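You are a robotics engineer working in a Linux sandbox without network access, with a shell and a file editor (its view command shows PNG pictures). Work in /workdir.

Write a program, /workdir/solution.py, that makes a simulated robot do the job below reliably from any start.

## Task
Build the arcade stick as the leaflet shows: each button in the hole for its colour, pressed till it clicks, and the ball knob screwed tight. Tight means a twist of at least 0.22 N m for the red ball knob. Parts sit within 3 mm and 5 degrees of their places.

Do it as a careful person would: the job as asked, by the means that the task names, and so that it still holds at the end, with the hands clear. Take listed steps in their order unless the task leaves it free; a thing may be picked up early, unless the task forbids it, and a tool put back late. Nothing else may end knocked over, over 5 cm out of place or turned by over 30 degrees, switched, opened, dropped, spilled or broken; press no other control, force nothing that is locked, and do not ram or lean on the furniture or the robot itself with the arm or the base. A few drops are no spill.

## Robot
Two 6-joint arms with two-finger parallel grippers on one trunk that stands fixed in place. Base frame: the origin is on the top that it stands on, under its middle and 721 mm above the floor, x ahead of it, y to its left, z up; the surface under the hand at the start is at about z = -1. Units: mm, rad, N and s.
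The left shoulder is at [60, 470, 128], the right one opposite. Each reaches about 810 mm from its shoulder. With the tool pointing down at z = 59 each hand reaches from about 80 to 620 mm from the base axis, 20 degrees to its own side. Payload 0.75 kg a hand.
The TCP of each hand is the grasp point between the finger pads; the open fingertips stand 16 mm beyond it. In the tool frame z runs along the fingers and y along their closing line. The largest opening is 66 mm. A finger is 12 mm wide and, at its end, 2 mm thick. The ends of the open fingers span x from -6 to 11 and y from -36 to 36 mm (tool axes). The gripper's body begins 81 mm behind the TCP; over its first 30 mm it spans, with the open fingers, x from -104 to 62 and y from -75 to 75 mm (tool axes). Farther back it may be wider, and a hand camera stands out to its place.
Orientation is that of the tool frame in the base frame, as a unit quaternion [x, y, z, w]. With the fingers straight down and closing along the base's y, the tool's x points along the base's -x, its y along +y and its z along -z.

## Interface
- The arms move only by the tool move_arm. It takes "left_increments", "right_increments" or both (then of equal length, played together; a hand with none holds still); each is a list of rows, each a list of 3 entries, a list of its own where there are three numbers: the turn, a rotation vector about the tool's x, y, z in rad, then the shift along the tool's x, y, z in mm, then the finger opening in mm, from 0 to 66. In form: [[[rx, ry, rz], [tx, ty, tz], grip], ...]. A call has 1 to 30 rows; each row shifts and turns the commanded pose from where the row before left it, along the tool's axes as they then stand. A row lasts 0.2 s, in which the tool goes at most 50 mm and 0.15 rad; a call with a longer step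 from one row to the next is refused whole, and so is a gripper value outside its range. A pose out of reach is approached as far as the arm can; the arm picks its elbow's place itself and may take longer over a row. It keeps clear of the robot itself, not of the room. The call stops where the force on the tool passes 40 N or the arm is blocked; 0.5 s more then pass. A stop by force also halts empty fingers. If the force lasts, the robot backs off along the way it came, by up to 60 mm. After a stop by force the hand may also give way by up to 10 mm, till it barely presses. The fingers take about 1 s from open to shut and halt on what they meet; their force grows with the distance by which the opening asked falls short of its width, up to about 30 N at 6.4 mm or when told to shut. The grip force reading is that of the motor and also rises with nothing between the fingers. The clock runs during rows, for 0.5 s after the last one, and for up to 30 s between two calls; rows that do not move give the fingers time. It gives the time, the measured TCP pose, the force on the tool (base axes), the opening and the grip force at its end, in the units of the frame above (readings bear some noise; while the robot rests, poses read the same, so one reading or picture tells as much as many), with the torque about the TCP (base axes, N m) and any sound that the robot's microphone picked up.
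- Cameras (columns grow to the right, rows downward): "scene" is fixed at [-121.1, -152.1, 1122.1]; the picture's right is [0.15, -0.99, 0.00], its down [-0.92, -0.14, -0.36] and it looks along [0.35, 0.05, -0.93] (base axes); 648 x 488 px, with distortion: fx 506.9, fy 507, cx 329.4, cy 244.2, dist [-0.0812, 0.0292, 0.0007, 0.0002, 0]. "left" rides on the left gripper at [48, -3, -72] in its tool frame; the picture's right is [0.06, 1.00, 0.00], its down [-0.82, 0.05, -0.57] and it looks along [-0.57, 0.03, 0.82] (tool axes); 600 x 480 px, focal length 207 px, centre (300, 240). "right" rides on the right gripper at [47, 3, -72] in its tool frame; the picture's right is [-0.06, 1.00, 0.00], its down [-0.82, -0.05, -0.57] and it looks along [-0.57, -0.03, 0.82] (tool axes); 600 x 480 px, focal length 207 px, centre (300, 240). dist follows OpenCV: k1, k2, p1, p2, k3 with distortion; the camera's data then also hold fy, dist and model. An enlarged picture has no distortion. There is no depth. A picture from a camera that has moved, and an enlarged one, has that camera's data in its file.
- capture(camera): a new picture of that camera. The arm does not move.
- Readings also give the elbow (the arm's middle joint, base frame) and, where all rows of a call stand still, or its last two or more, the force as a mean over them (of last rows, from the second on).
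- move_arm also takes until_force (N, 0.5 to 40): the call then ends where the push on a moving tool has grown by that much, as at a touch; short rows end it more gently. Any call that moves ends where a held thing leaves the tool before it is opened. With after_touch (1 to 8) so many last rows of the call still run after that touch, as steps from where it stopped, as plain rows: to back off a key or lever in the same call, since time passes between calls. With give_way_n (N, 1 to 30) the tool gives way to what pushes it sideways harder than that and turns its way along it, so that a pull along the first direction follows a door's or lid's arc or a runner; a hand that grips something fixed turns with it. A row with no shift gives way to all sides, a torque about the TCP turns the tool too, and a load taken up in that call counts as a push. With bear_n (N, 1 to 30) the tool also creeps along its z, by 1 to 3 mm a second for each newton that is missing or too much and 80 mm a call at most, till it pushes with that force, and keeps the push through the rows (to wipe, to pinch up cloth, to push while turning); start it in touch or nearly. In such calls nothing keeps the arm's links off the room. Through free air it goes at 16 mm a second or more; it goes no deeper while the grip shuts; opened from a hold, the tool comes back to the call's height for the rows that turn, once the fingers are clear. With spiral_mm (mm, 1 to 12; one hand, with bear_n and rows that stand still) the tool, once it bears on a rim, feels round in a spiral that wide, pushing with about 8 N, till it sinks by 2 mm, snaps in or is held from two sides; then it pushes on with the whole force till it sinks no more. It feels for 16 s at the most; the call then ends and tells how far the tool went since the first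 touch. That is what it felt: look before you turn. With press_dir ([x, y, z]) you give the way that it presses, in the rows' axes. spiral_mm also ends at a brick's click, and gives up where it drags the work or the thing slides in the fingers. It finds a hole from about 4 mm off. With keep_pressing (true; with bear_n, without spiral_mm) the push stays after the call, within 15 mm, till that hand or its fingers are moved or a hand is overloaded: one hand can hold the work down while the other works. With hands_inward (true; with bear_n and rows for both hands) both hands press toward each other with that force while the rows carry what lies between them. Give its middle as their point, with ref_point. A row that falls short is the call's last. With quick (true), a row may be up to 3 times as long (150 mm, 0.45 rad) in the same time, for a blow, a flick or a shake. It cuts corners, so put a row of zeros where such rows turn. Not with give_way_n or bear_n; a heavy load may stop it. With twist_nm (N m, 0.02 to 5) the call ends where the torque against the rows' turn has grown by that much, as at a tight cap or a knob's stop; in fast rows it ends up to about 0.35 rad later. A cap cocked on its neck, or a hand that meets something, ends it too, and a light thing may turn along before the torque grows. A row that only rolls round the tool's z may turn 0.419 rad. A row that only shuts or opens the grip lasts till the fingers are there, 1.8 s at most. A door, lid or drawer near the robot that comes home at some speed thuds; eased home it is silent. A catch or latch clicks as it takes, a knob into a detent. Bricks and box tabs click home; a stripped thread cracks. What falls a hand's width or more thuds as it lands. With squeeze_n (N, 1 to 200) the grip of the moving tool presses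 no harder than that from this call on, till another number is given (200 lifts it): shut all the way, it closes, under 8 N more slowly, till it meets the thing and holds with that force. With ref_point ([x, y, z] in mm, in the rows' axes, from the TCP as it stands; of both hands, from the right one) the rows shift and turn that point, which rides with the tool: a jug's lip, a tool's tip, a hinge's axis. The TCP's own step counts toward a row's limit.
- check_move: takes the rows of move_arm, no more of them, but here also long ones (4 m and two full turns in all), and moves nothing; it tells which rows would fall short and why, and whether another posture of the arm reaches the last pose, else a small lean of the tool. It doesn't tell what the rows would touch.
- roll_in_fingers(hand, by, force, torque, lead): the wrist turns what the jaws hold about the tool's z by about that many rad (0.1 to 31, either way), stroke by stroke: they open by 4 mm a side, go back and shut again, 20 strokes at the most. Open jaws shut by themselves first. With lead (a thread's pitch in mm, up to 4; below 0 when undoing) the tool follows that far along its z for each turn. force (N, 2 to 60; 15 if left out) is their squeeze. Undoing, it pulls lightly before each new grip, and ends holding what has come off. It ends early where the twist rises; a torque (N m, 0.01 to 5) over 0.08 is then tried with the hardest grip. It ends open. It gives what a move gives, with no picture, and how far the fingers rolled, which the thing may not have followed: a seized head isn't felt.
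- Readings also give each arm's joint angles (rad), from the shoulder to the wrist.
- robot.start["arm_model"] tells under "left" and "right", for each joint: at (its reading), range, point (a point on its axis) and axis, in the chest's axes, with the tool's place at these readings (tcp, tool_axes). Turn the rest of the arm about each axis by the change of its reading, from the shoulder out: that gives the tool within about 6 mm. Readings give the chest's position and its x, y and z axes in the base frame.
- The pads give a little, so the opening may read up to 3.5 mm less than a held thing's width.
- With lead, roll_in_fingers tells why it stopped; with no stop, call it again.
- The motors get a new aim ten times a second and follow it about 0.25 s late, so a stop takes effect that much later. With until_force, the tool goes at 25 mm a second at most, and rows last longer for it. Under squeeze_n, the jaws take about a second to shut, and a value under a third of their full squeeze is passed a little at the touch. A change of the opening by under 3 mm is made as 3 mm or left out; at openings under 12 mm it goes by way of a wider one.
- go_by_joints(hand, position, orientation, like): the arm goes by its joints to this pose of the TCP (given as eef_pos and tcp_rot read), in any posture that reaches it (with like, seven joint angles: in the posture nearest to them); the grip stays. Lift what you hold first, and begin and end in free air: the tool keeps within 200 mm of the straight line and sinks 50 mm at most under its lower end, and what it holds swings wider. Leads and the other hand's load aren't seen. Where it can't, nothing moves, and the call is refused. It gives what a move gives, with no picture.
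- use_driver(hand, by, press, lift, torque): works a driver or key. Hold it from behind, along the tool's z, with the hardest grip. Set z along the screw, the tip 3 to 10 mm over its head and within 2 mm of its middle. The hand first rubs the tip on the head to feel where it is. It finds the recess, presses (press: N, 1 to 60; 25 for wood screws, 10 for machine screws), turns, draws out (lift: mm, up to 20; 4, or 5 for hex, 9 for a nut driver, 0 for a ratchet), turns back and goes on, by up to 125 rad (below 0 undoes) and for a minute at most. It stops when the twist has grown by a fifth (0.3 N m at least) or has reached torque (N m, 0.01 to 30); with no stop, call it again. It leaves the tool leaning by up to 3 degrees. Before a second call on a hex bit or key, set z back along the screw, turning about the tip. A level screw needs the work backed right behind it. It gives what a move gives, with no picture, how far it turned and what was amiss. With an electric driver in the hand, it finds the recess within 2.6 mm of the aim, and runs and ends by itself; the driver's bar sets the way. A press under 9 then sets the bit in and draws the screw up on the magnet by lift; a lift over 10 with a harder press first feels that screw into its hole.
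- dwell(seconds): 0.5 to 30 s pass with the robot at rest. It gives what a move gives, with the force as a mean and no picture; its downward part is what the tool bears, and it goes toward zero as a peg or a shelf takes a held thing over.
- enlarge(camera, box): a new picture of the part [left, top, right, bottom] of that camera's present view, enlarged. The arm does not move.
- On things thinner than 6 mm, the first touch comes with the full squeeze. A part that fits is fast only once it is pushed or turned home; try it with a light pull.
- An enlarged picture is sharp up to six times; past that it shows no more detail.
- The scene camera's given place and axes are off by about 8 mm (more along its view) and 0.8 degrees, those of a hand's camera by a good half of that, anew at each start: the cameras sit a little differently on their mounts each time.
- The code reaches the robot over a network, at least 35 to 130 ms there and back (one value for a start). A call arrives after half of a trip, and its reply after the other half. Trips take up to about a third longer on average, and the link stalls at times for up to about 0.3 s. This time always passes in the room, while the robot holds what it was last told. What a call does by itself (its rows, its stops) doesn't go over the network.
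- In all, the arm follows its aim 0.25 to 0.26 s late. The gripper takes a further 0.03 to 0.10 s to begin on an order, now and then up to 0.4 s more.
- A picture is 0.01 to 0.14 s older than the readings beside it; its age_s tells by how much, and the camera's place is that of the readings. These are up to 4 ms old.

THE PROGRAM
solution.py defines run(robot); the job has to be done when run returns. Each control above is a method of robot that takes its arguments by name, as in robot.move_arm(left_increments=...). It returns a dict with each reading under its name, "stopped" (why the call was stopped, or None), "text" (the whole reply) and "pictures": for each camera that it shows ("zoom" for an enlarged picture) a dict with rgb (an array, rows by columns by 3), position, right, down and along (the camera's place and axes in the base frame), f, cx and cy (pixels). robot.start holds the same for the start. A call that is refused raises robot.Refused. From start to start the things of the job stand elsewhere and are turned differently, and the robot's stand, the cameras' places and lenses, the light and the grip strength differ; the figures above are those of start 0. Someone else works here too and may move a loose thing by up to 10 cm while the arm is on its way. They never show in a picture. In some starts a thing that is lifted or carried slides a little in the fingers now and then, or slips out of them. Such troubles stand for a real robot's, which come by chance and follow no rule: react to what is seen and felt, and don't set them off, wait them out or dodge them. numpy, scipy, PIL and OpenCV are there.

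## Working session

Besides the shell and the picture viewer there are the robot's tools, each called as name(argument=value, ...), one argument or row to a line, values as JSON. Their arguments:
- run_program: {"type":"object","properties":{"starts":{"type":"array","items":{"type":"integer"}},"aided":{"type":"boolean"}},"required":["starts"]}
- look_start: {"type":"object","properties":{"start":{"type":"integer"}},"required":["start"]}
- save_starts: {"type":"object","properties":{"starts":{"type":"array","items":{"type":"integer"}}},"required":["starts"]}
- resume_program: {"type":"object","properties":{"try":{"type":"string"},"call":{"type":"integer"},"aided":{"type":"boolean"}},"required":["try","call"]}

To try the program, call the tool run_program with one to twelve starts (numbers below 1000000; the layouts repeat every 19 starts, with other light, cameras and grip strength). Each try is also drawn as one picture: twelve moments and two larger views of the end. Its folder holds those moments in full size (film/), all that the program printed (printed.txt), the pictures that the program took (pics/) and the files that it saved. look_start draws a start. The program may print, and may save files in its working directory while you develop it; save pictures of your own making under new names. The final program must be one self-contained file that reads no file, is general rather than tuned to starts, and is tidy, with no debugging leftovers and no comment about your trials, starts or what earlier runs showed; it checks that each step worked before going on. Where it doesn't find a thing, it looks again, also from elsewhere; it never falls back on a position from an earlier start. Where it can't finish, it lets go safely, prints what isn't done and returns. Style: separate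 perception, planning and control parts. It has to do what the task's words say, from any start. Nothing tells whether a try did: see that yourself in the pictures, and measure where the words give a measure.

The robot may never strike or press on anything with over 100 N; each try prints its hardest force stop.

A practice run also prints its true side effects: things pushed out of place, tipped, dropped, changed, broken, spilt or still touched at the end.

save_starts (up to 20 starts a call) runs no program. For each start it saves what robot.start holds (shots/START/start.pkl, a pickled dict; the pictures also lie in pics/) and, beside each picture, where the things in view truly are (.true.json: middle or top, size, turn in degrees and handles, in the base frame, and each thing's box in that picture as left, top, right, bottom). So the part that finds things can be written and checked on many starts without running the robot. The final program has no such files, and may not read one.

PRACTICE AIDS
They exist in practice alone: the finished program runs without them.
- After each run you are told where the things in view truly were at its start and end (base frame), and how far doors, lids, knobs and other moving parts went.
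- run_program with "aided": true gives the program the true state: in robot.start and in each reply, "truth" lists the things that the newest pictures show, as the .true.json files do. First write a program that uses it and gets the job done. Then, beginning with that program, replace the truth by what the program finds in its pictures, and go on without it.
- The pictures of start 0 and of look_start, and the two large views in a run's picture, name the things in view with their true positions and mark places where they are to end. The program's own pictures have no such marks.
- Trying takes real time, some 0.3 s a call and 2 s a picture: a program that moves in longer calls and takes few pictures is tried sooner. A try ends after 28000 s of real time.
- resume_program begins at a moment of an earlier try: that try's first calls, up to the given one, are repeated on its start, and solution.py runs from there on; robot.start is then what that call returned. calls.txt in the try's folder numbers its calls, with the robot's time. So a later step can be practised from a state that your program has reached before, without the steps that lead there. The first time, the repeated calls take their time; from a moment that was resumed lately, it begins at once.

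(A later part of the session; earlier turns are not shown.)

```bash
cd /workdir/dev; wc -l src/*.py dbg.py; cat build.sh; cat src/00_head.py src/10_model.py
```

```text
  124 src/00_head.py
  266 src/10_model.py
  469 src/20_percept.py
  186 src/30_plan.py
  172 src/40_control.py
  326 src/50_job.py
   84 dbg.py
 1627 total
#!/bin/bash
# build.sh [experiment.py]  -> ../solution.py with logging ; build.sh final -> clean
cd /workdir/dev
cat src/*.py > lib.py
if [ "$1" = final ]; then cp lib.py ../solution.py; else cat lib.py $1 dbg.py > ../solution.py; fi
python3 -c "import ast;ast.parse(open('../solution.py').read())" && wc -l ../solution.py
"""Builds the arcade stick: twelve buttons, wrist rest, dust washer, sleeve and ball knob.

The file has five parts: geometry, the kit and the hand as models, perception, planning
and control; the job at its end ties them together. Units are mm, rad, N and s.
"""
import itertools
from dataclasses import dataclass, field

import cv2
import numpy as np
from scipy.optimize import least_squares
from scipy.spatial.transform import Rotation

inverse = np.linalg.inv
norm = np.linalg.norm
UP = np.array([0.0, 0.0, 1.0])


# ======================================================================================
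# Geometry
# ======================================================================================

def rotation(vector):
    return cv2.Rodrigues(np.array(vector, float))[0]


def frame(shift=(0, 0, 0), turn=(0, 0, 0)):
    """A 4 x 4 pose from a shift and a rotation vector or matrix."""
    pose = np.eye(4)
    pose[:3, :3] = turn if np.ndim(turn) == 2 else rotation(turn)
    pose[:3, 3] = shift
    return pose


def six(pose):
    """Shift and rotation vector of a pose."""
    return np.r_[pose[:3, 3], Rotation.from_matrix(pose[:3, :3]).as_rotvec()]


def carry(pose, points):
    return np.asarray(points, float) @ pose[:3, :3].T + pose[:3, 3]


def raised(pose, height):
    return frame(height * UP) @ pose


def at_height(pose, height):
    return raised(pose, height - pose[2, 3])


def unit(vectors):
    return vectors / (norm(vectors, axis=-1, keepdims=True) + 1e-12)


def wrapped(angle):
    return (angle + np.pi) % (2 * np.pi) - np.pi


def bearing(vector):
    return np.arctan2(vector[1], vector[0])


def tilt(pose):
    return np.arccos(np.clip(pose[2, 2], -1, 1))


def apart(first, second):
    """Level distance between two poses."""
    return norm(first[:2, 3] - second[:2, 3])


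def between(first, second, share):
    turn = six(inverse(first) @ second)[3:]
    return frame(first[:3, 3] + share * (second[:3, 3] - first[:3, 3]),
                 first[:3, :3] @ rotation(share * turn))


def pointing_down(position, heading, lean=0.0):
    """A tool pose; the camera looks along the heading, and a lean swings the fingers that way."""
    turn = rotation(heading * UP) @ rotation([0, -lean, 0]) @ np.diag([-1.0, 1.0, -1.0])
    return frame(position, turn)


class Chain:
    """Kinematics of one arm."""

    JOINTS = [0, 1, 3, 4, 5, 6]

    def __init__(self, model, chest):
        self.home = np.array(model["at"])[self.JOINTS]
        self.limits = np.array(model["range"])[self.JOINTS]
        self.points = np.array(model["point"])[self.JOINTS] + chest
        self.axes = unit(np.array(model["axis"])[self.JOINTS])
        self.tool = frame(np.array(model["tcp"]) + chest,
                          Rotation.from_matrix(np.array(model["tool_axes"]).T).as_matrix())
        self.shoulder = self.points[1]

    def solve(self, joints):
        """The tool's pose and the Jacobian at these joint angles."""
        link, axes, points = np.eye(4), np.empty((6, 3)), np.empty((6, 3))
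        for i, (axis, point) in enumerate(zip(self.axes, self.points)):
            axes[i], points[i] = link[:3, :3] @ axis, carry(link, point)
            turn = rotation(axis * (joints[i] - self.home[i]))
            link = link @ frame(point - turn @ point, turn)
        tool = link @ self.tool
        return tool, np.vstack([np.cross(axes, tool[:3, 3] - points).T, axes.T])

    def pose_at(self, joints):
        return self.solve(joints)[0]

    def joints_for(self, goal, guess):
        """Joint angles for a tool pose, elbow up and inside the limits, or None."""
        low, high = self.limits[:, 0] + 0.08, self.limits[:, 1] - 0.08
        low[2], low[4] = 0.25, 0.2
        joints = np.array(guess, float)
        for _ in range(25):
            tool, jacobian = self.solve(joints)
            error = np.r_[goal[:3, 3] - tool[:3, 3], six(goal @ inverse(tool))[3:]]
            if norm(error[:3]) < 0.005 and norm(error[3:]) < 2e-5:
                return joints
            step = np.linalg.solve(jacobian, error)
            joints = np.clip(joints + step / max(1.0, abs(step).max() / 0.5), low, high)
        return None


# ======================================================================================
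# Models of the kit and of the hand
# ======================================================================================
# The kit is drawn here at its nominal size; its true size is measured at each start.

DARK = np.array([-1.0, -1.0, -1.0]) / 3
SMALL_HOLES = [(u, 74) for u in (-12, 28, 68, 108)]
LARGE_HOLES = [(u, v - row) for row in (0, 44)
               for u, v in ((-18, 14), (24, 26), (66, 26), (108, 20))]
HOLES = [(place, 11.75) for place in SMALL_HOLES] + [(place, 14.75) for place in LARGE_HOLES]
PLATE_HALF = (145.0, 100.0)
PLATE_THICKNESS = 4.8
CASE_HEIGHT = 48.0
BOARD_THICKNESS = 8.0
SHAFT = (-92, 0)
SHAFT_HEIGHT = 45.0
PINS = [(-5, -76), (95, -76)]
PIN_HEIGHT = 11.0
ARROWS = [carry(frame((*SHAFT, 0), k * np.pi / 4 * UP), [(29, -5.5, 0), (38.8, 0, 0), (29, 5.5, 0)])
          for k in range(8)]

# One finger in the tool frame, y counted outward from its pad, as its camera sees it.
FINGER_OUTLINE = np.array([(16.4, 19.6, -24), (8.7, 1.9, 16), (8.7, 0, 16), (-1.1, 0, 16),
                           (-16.1, 4, -24), (-35, 8, -70), (-60, 200, -70), (21, 200, -38),
                           (21, 40, -38)])
FINGERTIP = np.array([3.8, 0.0, 16.0])
WIDEST = 66.0


@dataclass
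class Edges:
    """Points on outlines, their tangents, the way out, and the colour that falls going out."""

    points: np.ndarray
    tangents: np.ndarray
    outward: np.ndarray
    tint: np.ndarray

    @classmethod
    def of(cls, *columns):
        return cls(*(np.array(column, float).reshape(-1, 3)
                     for column in np.broadcast_arrays(*columns)))

    @classmethod
    def joined(cls, pieces):
        return cls(*(np.vstack(column) for column in zip(*(vars(p).values() for p in pieces))))

    @classmethod
    def line(cls, start, end, outward, tint, count, trim=0.04):
        shares = np.linspace(trim, 1 - trim, count)[:, None]
        return cls.of(start + shares * (end - start), end - start, outward, tint)

    @classmethod
    def bore(cls, centre, radius, eye, depth=0.0, count=32):
        """The dark opening of a hole; a wall of the given depth shows on its far side."""
        angles = np.linspace(0, 2 * np.pi, count, endpoint=False)
        outward = np.c_[np.cos(angles), np.sin(angles), 0 * angles]
        points = centre + radius * outward
        points[((eye - points) * outward).sum(1) < 0, 2] -= depth
        return cls.of(points, np.cross(UP, outward), outward, DARK)

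    def only(self, chosen):
        return Edges(*(column[chosen] for column in vars(self).values()))


def finger_outlines(opening):
    return [(FINGER_OUTLINE + (0, opening / 2, 0)) * (1, side, 1) for side in (-1, 1)]


class FingerShape:
    """Both fingers, in the tool frame."""

    @staticmethod
    def edges(eye, view):
        pieces = []
        for side, corners in zip((-1, 1), finger_outlines(view.opening)):
            pieces += [Edges.line(corners[0], corners[1], (1, 0, 0), DARK, 30, 0.07),
                       Edges.line(corners[2], corners[3], (0, -side, 1), DARK, 12, 0.15),
                       Edges.line(corners[3], corners[4], (0, -side, 0), DARK, 30)]
        return Edges.joined(pieces)


class CaseShape:
    """The top plate; its frame lies in the middle of the upper face."""

    def __init__(self, scale):
        self.scale = scale

    def edges(self, eye, view):
        depth = PLATE_THICKNESS * self.scale
        pieces = [Edges.bore(np.r_[place, 0] * self.scale, radius * self.scale, eye, depth)
                  for place, radius in HOLES]
        for corners in np.array(ARROWS) * self.scale:
            for start, end in zip(corners, np.roll(corners, -1, 0)):
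                pieces.append(Edges.line(start, end, np.cross(end - start, UP), -DARK, 4, 0.27))
        corners = np.array([(1, -1, 0), (1, 1, 0), (-1, 1, 0), (-1, -1, 0)]) * (*PLATE_HALF, 0)
        for start, end in zip(corners * self.scale, np.roll(corners, -1, 0) * self.scale):
            outward = np.cross(end - start, UP)
            drop = depth * UP * ((eye - start) @ outward > 0)
            pieces.append(Edges.line(start - drop, end - drop, outward, -DARK, 40))
        return Edges.joined(pieces)


class RoundShape:
    """A turned part, given by (radius, height) from its foot up."""

    def __init__(self, profile, tint, bore=0.0):
        self.profile = np.array(profile, float)
        self.tint, self.bore = np.array(tint, float), bore
        self.radius, self.height = self.profile.max(0)

    def scaled(self, scale):
        return RoundShape(self.profile * scale, self.tint, self.bore * scale)

    def hull(self):
        angles = np.linspace(0, 2 * np.pi, 24, endpoint=False)
        return np.vstack([np.c_[r * np.cos(angles), r * np.sin(angles), z + 0 * angles]
                          for r, z in self.profile])

    def edges(self, eye, view):
        rings = np.vstack([(0, 0), self.profile, (0, self.height)])
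        normals = unit(np.diff(rings, axis=0)[:, ::-1] * (1, -1))
        pieces = [self._rim(rings[i + 1], normals[i], normals[i + 1], eye)
                  for i in range(len(self.profile))]
        pieces += [self._flank(rings[i], rings[i + 1], normals[i], eye, side)
                   for i in range(1, len(self.profile)) for side in (-1, 1)]
        edges = Edges.joined(piece for piece in pieces if piece)
        edges = edges.only(self._against_background(edges.points, eye))
        if self.bore and unit(eye)[2] > 0.5:
            edges = Edges.joined([edges, Edges.bore(self.height * UP, self.bore, eye, count=24)])
        return edges

    def _rim(self, ring, below, above, eye):
        angles = np.linspace(0, 2 * np.pi, 64, endpoint=False)
        radial = np.c_[np.cos(angles), np.sin(angles), 0 * angles]
        points, below, above = (r * radial + z * UP for r, z in (ring, below, above))
        turning = ((eye - points) * below).sum(1) * ((eye - points) * above).sum(1) < 0
        return Edges.of(points, np.cross(UP, radial), below + above, self.tint).only(turning)

    def _flank(self, lower, upper, normal, eye, side):
        reach = normal[0] * norm(eye[:2])
        offset = normal[0] * lower[0] - normal[1] * (eye[2] - lower[1])
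        if abs(offset) >= abs(reach):
            return None
        angle = bearing(eye) + side * np.arccos(offset / reach)
        radial = np.array([np.cos(angle), np.sin(angle), 0])
        start, end, outward = (r * radial + z * UP for r, z in (lower, upper, normal))
        count = round(norm(np.cross(end - start, unit(eye - start))) / 1.2)
        return Edges.line(start, end, outward, self.tint, count, 0.5 / max(count, 1))

    def _against_background(self, points, eye):
        rays = points[:, None] + np.arange(-40, 40, 0.8)[:, None] * unit(eye - points)[:, None]
        solid = np.interp(rays[..., 2], self.profile[:, 1], self.profile[:, 0])
        inside = ((norm(rays[..., :2], axis=-1) < solid - 0.1)
                  & (abs(rays[..., 2] - self.height / 2) < self.height / 2 - 0.1))
        return ~inside.any(1)


class BarShape:
    """The wrist rest: a bar along x with two holes."""

    def __init__(self, size, tint, spacing, bore):
        self.size, self.tint = np.array(size, float), np.array(tint, float)
        self.spacing, self.bore = spacing, bore
        self.radius, self.height = self.size[1] / 2, self.size[2]

    def scaled(self, scale):
        return BarShape(self.size * scale, self.tint, self.spacing * scale, self.bore * scale)

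    def hull(self):
        return np.array(list(itertools.product((-0.5, 0.5), (-0.5, 0.5), (0, 1)))) * self.size

    def edges(self, eye, view):
        middle = self.height / 2 * UP
        faces = np.vstack([np.eye(3), -np.eye(3)])
        facing = ((eye - middle - faces * self.size / 2) * faces).sum(1) > 0
        pieces = [Edges.bore(np.array([side * self.spacing / 2, 0, self.height]), self.bore, eye,
                             count=24) for side in (-1, 1)]
        for front, back in itertools.product(faces[facing], faces[~facing]):
            half = np.cross(front, back) * self.size / 2
            centre = middle + (front + back) * self.size / 2
            pieces.append(Edges.line(centre - half, centre + half, front + back, self.tint,
                                     int(norm(half) / 1.5)))
        return Edges.joined(pieces)


# Colours are in linear light, in units of the plate's grey. The tint is a mix of the channels
# that is higher on the part than round it; the rule tells the part's pixels.
COLOURS = {
    "red": ((0.5, -1.5, 0), lambda r, g, b: (r > 5 * g) & (r > 4 * b) & (r > 0.15)),
    "green": ((-1, 1, -0.5), lambda r, g, b: (g > 2 * r) & (g > 2 * b) & (g > 0.08)),
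    "blue": ((-1, -0.3, 1), lambda r, g, b: (b > 3 * r) & (b > 2 * g) & (b > 0.1)),
    "yellow": ((0.3, 0.5, -1.8), lambda r, g, b: (g > 8 * b) & (g > 0.4 * r) & (r > 0.9 * g)
               & (r > 0.4)),
    "white": ((-0.3, 0, 1), lambda r, g, b: (r < 1.8 * b) & (b < 1.5 * r) & (b > 0.55)),
    "black": (DARK, lambda r, g, b: np.maximum(np.maximum(r, g), b) < 0.2),
    "brown": ((0.3, -1, 0), lambda r, g, b: (0.19 * r + 0.44 * b > 0.56 * g) & (r > 1.35 * g)
              & (r < 5 * g) & (r > 0.12)),
}


@dataclass(eq=False)
class Kind:
    """A sort of part. Heights count from its foot."""

    name: str
    role: str
    colour: str
    shape: object
    side: str           # the arm on whose board it comes
    waist: float        # where the pads take it
    tips: float         # where the fingertips then are
    stand: float = 0.0  # how high it is held over its board


@dataclass(eq=False)
class Step:
    """A step of the leaflet. Heights are those of the part's foot over the plate."""

    kind: Kind
    place: np.ndarray
    entry: float
    seat: float


def button_profile(radius):
    return [(radius - 2.4, 0), (radius - 0.5, 3.1), (radius - 0.5, 20), (radius + 1.8, 20),
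            (radius + 1.8, 27.6), (radius + 0.6, 28.7), (radius - 2.6, 28.7), (radius - 2.6, 31.2),
            (radius - 6.5, 32.6), (2, 33.2)]


def ball_profile(radius, middle):
    angles = np.linspace(np.arccos(middle / radius), np.pi - 0.1, 18)
    return np.c_[radius * np.sin(angles), middle - radius * np.cos(angles)]


def leaflet(scale):
    """The leaflet's steps in their order, for a kit of this size."""
    kinds = {}

    def step(name, role, colour, shape, side, heights, place, entry, seat):
        kind = Kind(name, role, colour, shape.scaled(scale), side, *np.multiply(heights, scale))
        return Step(kinds.setdefault(name, kind), np.multiply(place, scale), entry * scale,
                    seat * scale)

    def turned(profile, colour, bore=0.0):
        return RoundShape(profile, COLOURS[colour][0], bore)

    small = ("white", "black", "black", "white")
    large = ("red", "yellow", "blue", "green", "blue", "green", "red", "yellow")
    rows = (("small", 12, "left", small, SMALL_HOLES), ("large", 15, "right", large, LARGE_HOLES))
    steps = [step(f"{size} {colour} button", "button", colour,
                  turned(button_profile(radius), colour), side, (25.5, 23), place, 0, -20)
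             for size, radius, side, colours, places in rows
             for colour, place in zip(colours, places)]
    return steps + [
        step("wrist rest", "rest", "brown", BarShape((140, 30, 16), COLOURS["brown"][0], 100, 4.3),
             "left", (11, 5.5), np.mean(PINS, 0), PIN_HEIGHT, 0),
        step("dust washer", "washer", "black", turned([(19, 0), (19, 4)], "black"),
             "left", (2, -2, 7), SHAFT, SHAFT_HEIGHT, 0),
        step("shaft sleeve", "sleeve", "white", turned([(7.5, 0), (7.5, 30.4)], "white", 5),
             "left", (24, 17), SHAFT, SHAFT_HEIGHT, 4),
        step("ball knob", "ball", "red", turned(ball_profile(17.5, 16.5), "red"),
             "left", (16.5, 5), SHAFT, SHAFT_HEIGHT, 35)]
```

```bash
cd /workdir/dev; cat src/20_percept.py
```

```text
# ======================================================================================
# Perception
# ======================================================================================

FREE = (30, 30, 30, 0.3, 0.3, 0.3)


def camera_pose(picture):
    axes = np.c_[picture["right"], picture["down"], picture["along"]]
    return frame(picture["position"], Rotation.from_matrix(axes).as_matrix())


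class View:
    """A hand camera's picture in linear light, with what the arm read when it was taken."""

    def __init__(self, picture, pose, joints, opening, balance):
        self.light = ((picture["rgb"] / 255.0) ** 2.2 * balance).astype(np.float32)
        self.focal = picture["f"]
        self.centre = np.array([picture["cx"], picture["cy"]]) - 0.5
        self.pose, self.joints, self.opening = pose, joints, opening
        self.clear = np.zeros(self.light.shape[:2], np.uint8)
        self.clear[3:-3, 3:-3] = 1

    def pixels(self, points):
        local = carry(inverse(self.pose), points)
        return self.centre + self.focal * local[..., :2] / np.maximum(local[..., 2:], 1.0)

    def on_level(self, pixels, height):
        """Where the rays through these pixels meet a level plane."""
        rays = np.c_[(pixels - self.centre) / self.focal, np.ones(len(pixels))]
        rays = rays @ self.pose[:3, :3].T
        return self.pose[:3, 3] + rays * (height - self.pose[2, 3]) / rays[:, 2:]

    def hide(self, points, convex=True):
        """Marks what lies behind the outline of these points as not seen."""
        outline = np.clip(self.pixels(points), -5000, 5000).round().astype(np.int32)
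        outline = cv2.convexHull(outline) if convex else outline
        self.clear = self.clear.copy()
        cv2.fillPoly(self.clear, [outline], 0)
        cv2.polylines(self.clear, [outline], True, 0, 3 + int(self.focal / 100))


def sample(image, pixels):
    """Reads an image at a two-dimensional array of pixels."""
    pixels = np.clip(pixels, -5000, 5000).astype(np.float32)
    return cv2.remap(image, pixels, None, cv2.INTER_LINEAR, borderMode=cv2.BORDER_REPLICATE)


@dataclass
class Fit:
    """A pose from matching a shape's outline, with how many of its points showed and fitted."""

    pose: np.ndarray
    shown: int
    matched: int
    information: np.ndarray

    @property
    def support(self):
        return self.matched / max(self.shown, 1)


def find_edges(view, shape, pose, reach):
    """Looks across each outline point for its edge in the picture, up to reach mm away.

    Gives the points (shape's frame), the planes through the camera in which their edges lie,
    the size of a pixel at them, and the number of points in sight.
    """
    to_camera = inverse(view.pose) @ pose
    eye = inverse(to_camera)[:3, 3]
    edges = shape.edges(eye, view)
    depth = carry(to_camera, edges.points)[:, 2]
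    pixels = view.pixels(carry(pose, edges.points))
    shown = (depth > 15) & (sample(view.clear, pixels[None])[0] > 0)
    if not shown.any():
        return np.empty((0, 3)), np.empty((0, 4)), np.empty(0), 0
    edges, pixels, grain = edges.only(shown), pixels[shown], depth[shown] / view.focal

    normals = np.cross(edges.tangents, edges.points - eye)
    normals *= np.sign((normals * edges.outward).sum(1, keepdims=True))
    across = unit((normals @ to_camera[:3, :3].T)[:, :2])
    along = across[:, ::-1] * (1, -1)
    span = np.maximum(reach / grain, 1.5)[:, None]
    width = int(min(span.max(), 80) + 3)
    steps = np.arange(-width, width + 0.1, 0.5)
    probes = pixels[:, None] + steps[:, None] * across[:, None]
    colours = sum(sample(view.light, probes + k * along[:, None]) for k in (-1, 0, 1)) / 3
    likeness = (colours * edges.tint[:, None]).sum(-1)
    fall = cv2.filter2D(likeness, -1, np.array([[0.5, 1, 1, 0, -1, -1, -0.5]]) / 2.5)
    contrast = fall / (cv2.blur(colours.mean(-1), (7, 1)) + 0.04)

    peaks = (fall >= np.roll(fall, 1, 1)) & (fall > np.roll(fall, -1, 1)) & (contrast > 0.12)
    peaks &= (abs(steps) <= np.minimum(span, width - 1)) & (sample(view.clear, probes) > 0)
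    merit = peaks * np.sqrt(abs(fall * contrast)) * np.exp(-0.5 * (steps / span) ** 2)
    rows = np.flatnonzero(merit.any(1))
    best = merit[rows].argmax(1)
    before, top, after = (fall[rows, best + k] for k in (-1, 0, 1))
    shift = steps[best] + 0.25 * (before - after) / (before - 2 * top + after)

    found = (pixels[rows] + shift[:, None] * across[rows] - view.centre) / view.focal
    planes = unit(np.c_[across[rows], -(across[rows] * found).sum(1)]) @ view.pose[:3, :3].T
    return edges.points[rows], np.c_[planes, -planes @ view.pose[:3, 3]], grain[rows], shown.sum()


def fit_outline(views, shape, guess, doubt, reaches=(4, 2, 1), pivot=(0, 0, 0)):
    """Moves a shape onto its edges in the views.

    doubt gives the guess's uncertainty along and about the shape's own axes, at the pivot.
    """
    origin, back = guess @ frame(pivot), frame(-np.array(pivot, float))
    prior = np.diag(1 / np.maximum(doubt, 1e-6) ** 2)
    pose, information, shown, matched = origin, prior, 0, 0
    for reach in reaches:
        found = [find_edges(view, shape, pose @ back, reach) for view in views]
        points, planes, grain = (np.concatenate([f[k] for f in found]) for k in range(3))
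        shown, points = sum(f[3] for f in found), carry(back, points)
        noise = np.hypot(0.3 * grain, 0.1)
        for slack in (reach / 2, reach / 4, reach / 8, reach / 8):
            normals = planes[:, :3] @ pose[:3, :3]
            gaps = (carry(pose, points) * planes[:, :3]).sum(1) + planes[:, 3]
            weights = 1 / (3 * noise) ** 2 / (1 + gaps ** 2 / (noise ** 2 + slack ** 2)) ** 1.5
            jacobian = np.c_[normals, np.cross(points, normals)]
            information = (jacobian.T * weights) @ jacobian + prior
            step = -np.linalg.solve(information, jacobian.T @ (weights * gaps)
                                    + prior @ six(inverse(origin) @ pose))
            pose = pose @ frame(step[:3], step[3:])
            matched = int((abs(gaps) < 2.5 * noise).sum())
    return Fit(pose @ back, shown, matched, information)


def top_view(view, height, step, slant=0.8):
    """The picture laid flat on a level plane: each cell's place, colour and visibility."""
    xs, ys = np.meshgrid(np.arange(20, 620, step), np.arange(-560, 560, step))
    places = np.dstack([xs, ys, np.full(xs.shape, height)])
    pixels = view.pixels(places)
    steep = unit(view.pose[:3, 3] - places)[..., 2] > np.cos(slant)
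    return places, sample(view.light, pixels), (sample(view.clear, pixels) > 0) & steep


def spots(mask, places, least, most):
    """Middles of the compact patches whose area in square mm lies between two bounds."""
    step = places[0, 1, 0] - places[0, 0, 0]
    _, _, stats, middles = cv2.connectedComponentsWithStats(mask.astype(np.uint8))
    area = stats[:, 4] * step ** 2
    good = (area > least) & (area < most) & (stats[:, 4] > 0.3 * stats[:, 2:4].max(1) ** 2)
    return (middles[good] * step + places[0, 0, :2]) @ (1, 1j)


def case_guesses(view, height, scale, leeway):
    """Matches dark spots to the holes and bright ones to the arrows round the shaft.

    Gives, best first, the matched places on the case and where they lie on the plane.
    """
    places, colours, seen = top_view(view, height, 1.5, 1.05)
    bright, pale = colours.max(-1), colours.min(-1)
    around = cv2.morphologyEx(bright, cv2.MORPH_CLOSE, np.ones((29, 29)))
    beneath = cv2.morphologyEx(pale, cv2.MORPH_OPEN, np.ones((11, 11)))
    found = [spots(seen & (bright < 0.15 * around), places, 140, 1100),
             spots(seen & (pale > 1.6 * beneath + 0.02), places, 15, 130)]
    drawn = [np.array([place for place, _ in HOLES]) @ (scale, scale * 1j),
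             np.mean(ARROWS, 1)[:, :2] @ (scale, scale * 1j)]
    pairs = [[(4, 6), (8, 10), (5, 7), (9, 11), (4, 9), (6, 11), (0, 5), (3, 6)],
             [(k, (k + 3) % 8) for k in range(8)]]
    maps = [(p, (q - p) / (model[j] - model[i]), model[i])
            for marks, model, chosen in zip(found, drawn, pairs) for i, j in chosen
            for p, q in itertools.permutations(marks, 2)
            if abs(abs(q - p) / abs(model[j] - model[i]) - 1) < leeway]
    model, marks = np.concatenate(drawn), np.concatenate(found)
    unlike = np.not_equal.outer(np.arange(len(model)) < len(HOLES),
                                np.arange(len(marks)) < len(found[0]))
    guesses = {}
    for origin, turn, anchor in maps:
        misses = abs((origin + turn * (model - anchor))[:, None] - marks) + 100 * unlike
        allowed = 3 + leeway / 4 * abs(model - anchor)
        hit = misses.min(1) < allowed
        if hit.sum() >= 5:
            nearest = misses.argmin(1)[hit]
            merit = (1 - 0.5 * misses.min(1) / allowed)[hit].sum()
            guesses[hit.tobytes(), nearest.tobytes()] = (merit, model[hit], marks[nearest])
    return [guess[1:] for guess in sorted(guesses.values(), key=lambda guess: -guess[0])]


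def find_case_freely(view):
    """The nominal case in a view whose own pose is only roughly known, or None."""
    fits = []
    for model, marks in case_guesses(view, CASE_HEIGHT - 5, 1.0, 0.28)[:3]:
        pixels = view.pixels(np.c_[marks.real, marks.imag, np.full(len(marks), CASE_HEIGHT - 5)])
        _, turn, shift = cv2.solvePnP(np.c_[model.real, model.imag, np.zeros(len(model))],
                                      (pixels - view.centre) / view.focal, np.eye(3), None,
                                      flags=cv2.SOLVEPNP_SQPNP)
        guess = view.pose @ frame(shift.ravel(), turn.ravel())
        fits.append(fit_outline([view], CaseShape(1.0), guess, FREE, (8, 8, 4, 2, 1)))
    fits = [fit for fit in fits if fit.matched > 150 and fit.support > 0.6 and tilt(fit.pose) < 0.3]
    return max(fits, key=lambda fit: fit.matched, default=None)


def fit_fingers(views, mount):
    """The tool's pose in the camera's frame, from the fingers at several openings."""
    for view in views:
        view.pose = np.eye(4)
    doubt = (6, 6, 8, 0.02, 0.02, 0.02)
    guesses = [inverse(frame((x, y, 0)) @ mount) for x in (-6, 0, 6) for y in (-5, 5)]
    fits = [fit_outline(views, FingerShape, guess, doubt, (6, 4, 2, 1, 0.5), mount[:3, 3])
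            for guess in guesses]
    return max(fits, key=lambda fit: fit.matched)


def plate_balance(view, case):
    """Channel gains that make the plate a neutral grey of brightness 1."""
    us, vs = np.meshgrid(np.linspace(-130, 130, 40), np.linspace(-90, 90, 30))
    pixels = view.pixels(carry(case, np.dstack([us, vs, 0 * us])))
    grey = np.median(sample(view.light, pixels)[sample(view.clear, pixels) > 0], axis=0)
    return 1 / grey


@dataclass
class Calibration:
    offsets: np.ndarray
    mount: np.ndarray
    case: np.ndarray
    scale: float
    misfit: np.ndarray


def calibrate(chain, fingers, sightings):
    """Finds the joints' zero errors, the camera's mount, and the case's place and size.

    sightings holds joint readings, the nominal case's pose in the camera, and a number that
    changes where the case has been moved.
    """
    units = np.array([1, 1, 1, 1e-3, 1e-3, 1e-3])
    stays = sorted({stay for _, _, stay in sightings})
    starts = {stay: chain.pose_at(joints) @ inverse(fingers.pose) @ seen
              for joints, seen, stay in sightings}
    pivot = frame(inverse(fingers.pose)[:3, 3])
    firmness = np.linalg.cholesky(fingers.information).T * units / 2

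    def unpack(x):
        change = x[6:12] * units
        mount = inverse(fingers.pose @ pivot @ frame(change[:3], change[3:]) @ inverse(pivot))
        cases = {stay: frame((*(starts[stay][:2, 3] + own[:2]), CASE_HEIGHT + x[13]),
                             (bearing(starts[stay][:, 0]) + own[2] / 1000) * UP)
                 for stay, own in zip(stays, x[14:].reshape(-1, 3))}
        return x[:6] / 1000, mount, cases, 1 + x[12] / 1000

    def misfits(x):
        offsets, mount, cases, scale = unpack(x)
        rows = []
        for joints, seen, stay in sightings:
            case = chain.pose_at(joints + offsets) @ mount @ frame(seen[:3, 3] * scale, seen[:3, :3])
            rows.append(six(inverse(cases[stay]) @ case) / (0.3, 0.3, 0.4, 2e-3, 2e-3, 1.5e-3))
        return np.array(rows)

    def residuals(x):
        return np.r_[misfits(x).ravel(), x[:6] / (5, 40, 40, 40, 40, 40), firmness @ x[6:12]]

    x = least_squares(residuals, np.zeros(14 + 3 * len(stays))).x
    x = least_squares(residuals, x, loss="soft_l1", f_scale=2).x
    offsets, mount, cases, scale = unpack(x)
    return Calibration(offsets, mount, cases[stays[-1]], scale, abs(misfits(x)).max(1))


@dataclass(eq=False)
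class Item:
    """A part as it was last seen."""

    kind: Kind
    pose: np.ndarray
    merit: float = 1.0

    @property
    def middle(self):
        return carry(self.pose, self.kind.shape.height / 2 * UP)

    def hull(self):
        return carry(self.pose, self.kind.shape.hull())


@dataclass
class Scene:
    """What is known of the bench."""

    case: np.ndarray
    scale: float
    loose: list = field(default_factory=list)
    fitted: list = field(default_factory=list)

    @property
    def table(self):
        return self.case[2, 3] - CASE_HEIGHT * self.scale

    @property
    def board(self):
        return self.table + BOARD_THICKNESS * self.scale

    def place_of(self, step, height):
        return self.case @ frame((*step.place, height))

    def assembled(self):
        return [Item(step.kind, self.place_of(step, step.seat)) for step in self.fitted]

    def over_plate(self, point, margin=0.0):
        return (abs(carry(inverse(self.case), point)[:2]) < np.multiply(PLATE_HALF, self.scale)
                + margin).all()

    def openings(self):
        """Outlines of the plate's holes."""
        return [carry(self.case, Edges.bore(np.r_[place, 0], radius, UP).points * self.scale)
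                for place, radius in HOLES]


def coloured(colour, light):
    return COLOURS[colour][1](*np.moveaxis(light, -1, 0))


def judged(view, kind, fit):
    """A fit as an item; its merit tells how well outline and colour agree with the picture."""
    item = Item(kind, fit.pose)
    outline = kind.shape.edges(carry(inverse(fit.pose), view.pose[:3, 3]), view).points
    spokes = carry(fit.pose, outline) - item.middle
    pixels = view.pixels(item.middle + np.array([0.45, 0.65, 0.85])[:, None, None] * spokes)
    inside = coloured(kind.colour, sample(view.light, pixels))[sample(view.clear, pixels) > 0]
    support = fit.matched / max(fit.shown, 0.6 * len(outline), 1)
    item.merit = support * min(1.0, inside.sum() / (0.6 * inside.size + 1))
    return item


def colour_spots(view, kind, height):
    """Pixels at which a patch of this kind's colour and width stands out."""
    step = 2.0
    places, colours, seen = top_view(view, height, step)
    width = kind.shape.radius / step
    mask = (coloured(kind.colour, colours) & seen).astype(np.float32)
    likeness = colours @ kind.shape.tint if kind.colour == "white" else mask
    stands_out = (cv2.GaussianBlur(likeness, None, 0.55 * width)
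                  - cv2.GaussianBlur(likeness, None, 1.3 * width))
    peaks = stands_out == cv2.dilate(stands_out, np.ones((int(width) * 2 - 1,) * 2))
    peaks &= (stands_out > 0.07) & (cv2.GaussianBlur(mask, None, 0.5 * width) > 0.35)
    return view.pixels(places[peaks][np.argsort(-stands_out[peaks])[:12]])


def fit_resting(view, kind, guess, reaches=(8, 4, 2, 1)):
    """Fits a part that rests on something, so that it can only shift and turn about the vertical."""
    upward = abs(guess[2, :3])
    turns = 0.3 * upward * ((1, 1, 1) if kind.role == "rest" else (1, 1, 0))
    doubt = np.r_[15 - 13.5 * upward, turns]
    return judged(view, kind, fit_outline([view], kind.shape, guess, doubt, reaches,
                                          kind.shape.height / 2 * UP))


def bar_guesses(view, kind, floor):
    """Poses of the wrist rest at which it covers the most of its colour."""
    step = 2.0
    places, colours, seen = top_view(view, floor + kind.shape.height * 0.7, step)
    mask = (coloured(kind.colour, colours) & seen).astype(np.float32)
    offsets = np.dstack(np.meshgrid(*[np.arange(-40, 41) * step] * 2))
    guesses = []
    for angle in np.linspace(0, np.pi, 30, endpoint=False):
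        outside = (abs(offsets @ rotation(angle * UP)[:2, :2]) - kind.shape.size[:2] / 2).max(-1)
        stencil = (outside < 0) - 0.5 * ((outside > 3) & (outside < 10))
        cover = cv2.filter2D(mask, -1, stencil / (outside < 0).sum())
        place = places.reshape(-1, 3)[cover.argmax()]
        guesses.append((cover.max(), frame((*place[:2], floor), angle * UP)))
    return [pose for cover, pose in sorted(guesses, key=lambda g: -g[0])[:3] if cover > 0.25]


def round_guesses(view, kind, floor, pixel):
    """Poses of a turned part seen at a pixel: those on its foot, and those fallen over."""
    shape = kind.shape

    def resting(turn, height, share=0.5):
        point = view.on_level(pixel[None], floor + height)[0]
        return frame(point, turn) @ frame(-shape.height * share * UP)

    standing = [resting((0, 0, 0), shape.height * share + lift, share)
                for lift in {0, kind.stand} for share in (0.5, 0.9)]
    if kind.role in ("washer", "ball"):
        return standing, []
    return standing, [resting(rotation(angle * UP) @ rotation((0, np.pi / 2, 0)), shape.radius)
                      for angle in np.linspace(0, 2 * np.pi, 8, endpoint=False)]


def find_parts(view, scene, kinds, fallen=False):
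    """The loose parts of these kinds that the view shows; fallen ones only if asked for."""
    bare = view.clear
    for outline in scene.openings() + [item.hull() for item in scene.assembled()]:
        view.hide(outline)
    seeds = {kind: colour_spots(view, kind, scene.board + 20) for kind in kinds
             if kind.role != "rest"}
    view.clear, plate, items = bare, scene.case[2, 3], []
    for kind in kinds:
        if kind.role == "rest":
            items += [fit_resting(view, kind, guess) for floor in (scene.board, scene.table, plate)
                      for guess in bar_guesses(view, kind, floor)
                      if scene.over_plate(guess[:3, 3]) == (floor == plate)]
        for pixel in seeds.get(kind, ()):
            on_plate = scene.over_plate(view.on_level(pixel[None], plate + kind.shape.height / 2)[0])
            guesses = [round_guesses(view, kind, floor, pixel)
                       for floor in ([plate] if on_plate else [scene.board, scene.table])]
            fits = [fit_resting(view, kind, guess) for standing, _ in guesses for guess in standing]
            if fallen and max(fit.merit for fit in fits) < 0.85:
                fits += [fit_resting(view, kind, guess) for guess in guesses[0][1]]
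            items += fits
    return distinct(item for item in items if item.merit > 0.6)


def distinct(items):
    """Of items that would take up the same room, the likeliest."""
    def likelihood(item):
        at_home = (item.pose[1, 3] > 0) == (item.kind.side == "left")
        return item.merit + 0.15 * at_home + 0.1 * (tilt(item.pose) < 0.3)

    kept = []
    for item in sorted(items, key=likelihood, reverse=True):
        if all(norm(item.middle - other.middle)
               > 0.85 * (item.kind.shape.radius + other.kind.shape.radius) for other in kept):
            kept.append(item)
    return kept


def refit_loose(view, scene, item):
    """An item as a near view shows it, standing on whichever floor suits its apparent size."""
    floors = [scene.case[2, 3]] if scene.over_plate(item.middle) else [scene.board, scene.table]
    foot, eye, fits = item.hull()[:, 2].min(), view.pose[:3, 3], []
    for floor, lift in itertools.product(floors, {0, item.kind.stand}):
        shift = (item.middle - eye) * (floor + lift - foot) / (item.middle - eye)[2]
        fits.append(fit_resting(view, item.kind, frame(shift) @ item.pose, (8, 4, 2, 1, 0.6)))
        fits.append(fit_resting(view, item.kind, raised(item.pose, shift[2]), (8, 4, 2, 1, 0.6)))
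    return max(fits, key=lambda fit: fit.merit)


def refit_held(view, kind, tool, hold):
    """A part between the fingers: it can slide along them and swing about their closing line."""
    turns = (0, 0, 0) if kind.role == "ball" else (0.02, 0.12, 0.02 * (kind.role == "rest"))
    best = None
    for slide, swing in itertools.product((0, 5, 10), (0, 0.3, -0.3)):
        waist = frame(kind.waist * UP)
        guess = raised(tool @ hold, -slide) @ waist @ frame(turn=(0, swing, 0)) @ inverse(waist)
        if swing and kind.role == "ball":
            continue
        item = judged(view, kind, fit_outline([view], kind.shape, guess, (3, 1, 3, *turns),
                                              (4, 2, 1, 0.6), kind.waist * UP))
        if best is None or item.merit > best.merit + 0.05:
            best = item
        if best.merit > 0.85:
            break
    return best


def refit_case(view, scene, guess, reaches=(5, 2, 1)):
    """The case as a calibrated camera shows it near a guess, or None."""
    bare = view.clear
    for step in scene.fitted:
        view.hide(Item(step.kind, guess @ frame((*step.place, step.seat))).hull())
    fit = fit_outline([view], CaseShape(scene.scale), guess, (8, 8, 0.7, 0.003, 0.003, 0.06), reaches)
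    view.clear = bare
    return fit if fit.matched >= 40 and fit.support > 0.55 else None


def find_case_again(view, scene):
    """The case anywhere in a calibrated camera's view, or None."""
    height, fits = scene.case[2, 3], []
    for model, marks in case_guesses(view, height, scene.scale, 0.06)[:12]:
        turn, shift = np.linalg.lstsq(np.c_[model, np.ones(len(model))], marks, rcond=None)[0]
        guess = frame((shift.real, shift.imag, height), np.angle(turn) * UP)
        fits.append(refit_case(view, scene, guess, (8, 4, 2, 1)))
    return max(filter(None, fits), key=lambda fit: fit.matched * fit.support, default=None)
```

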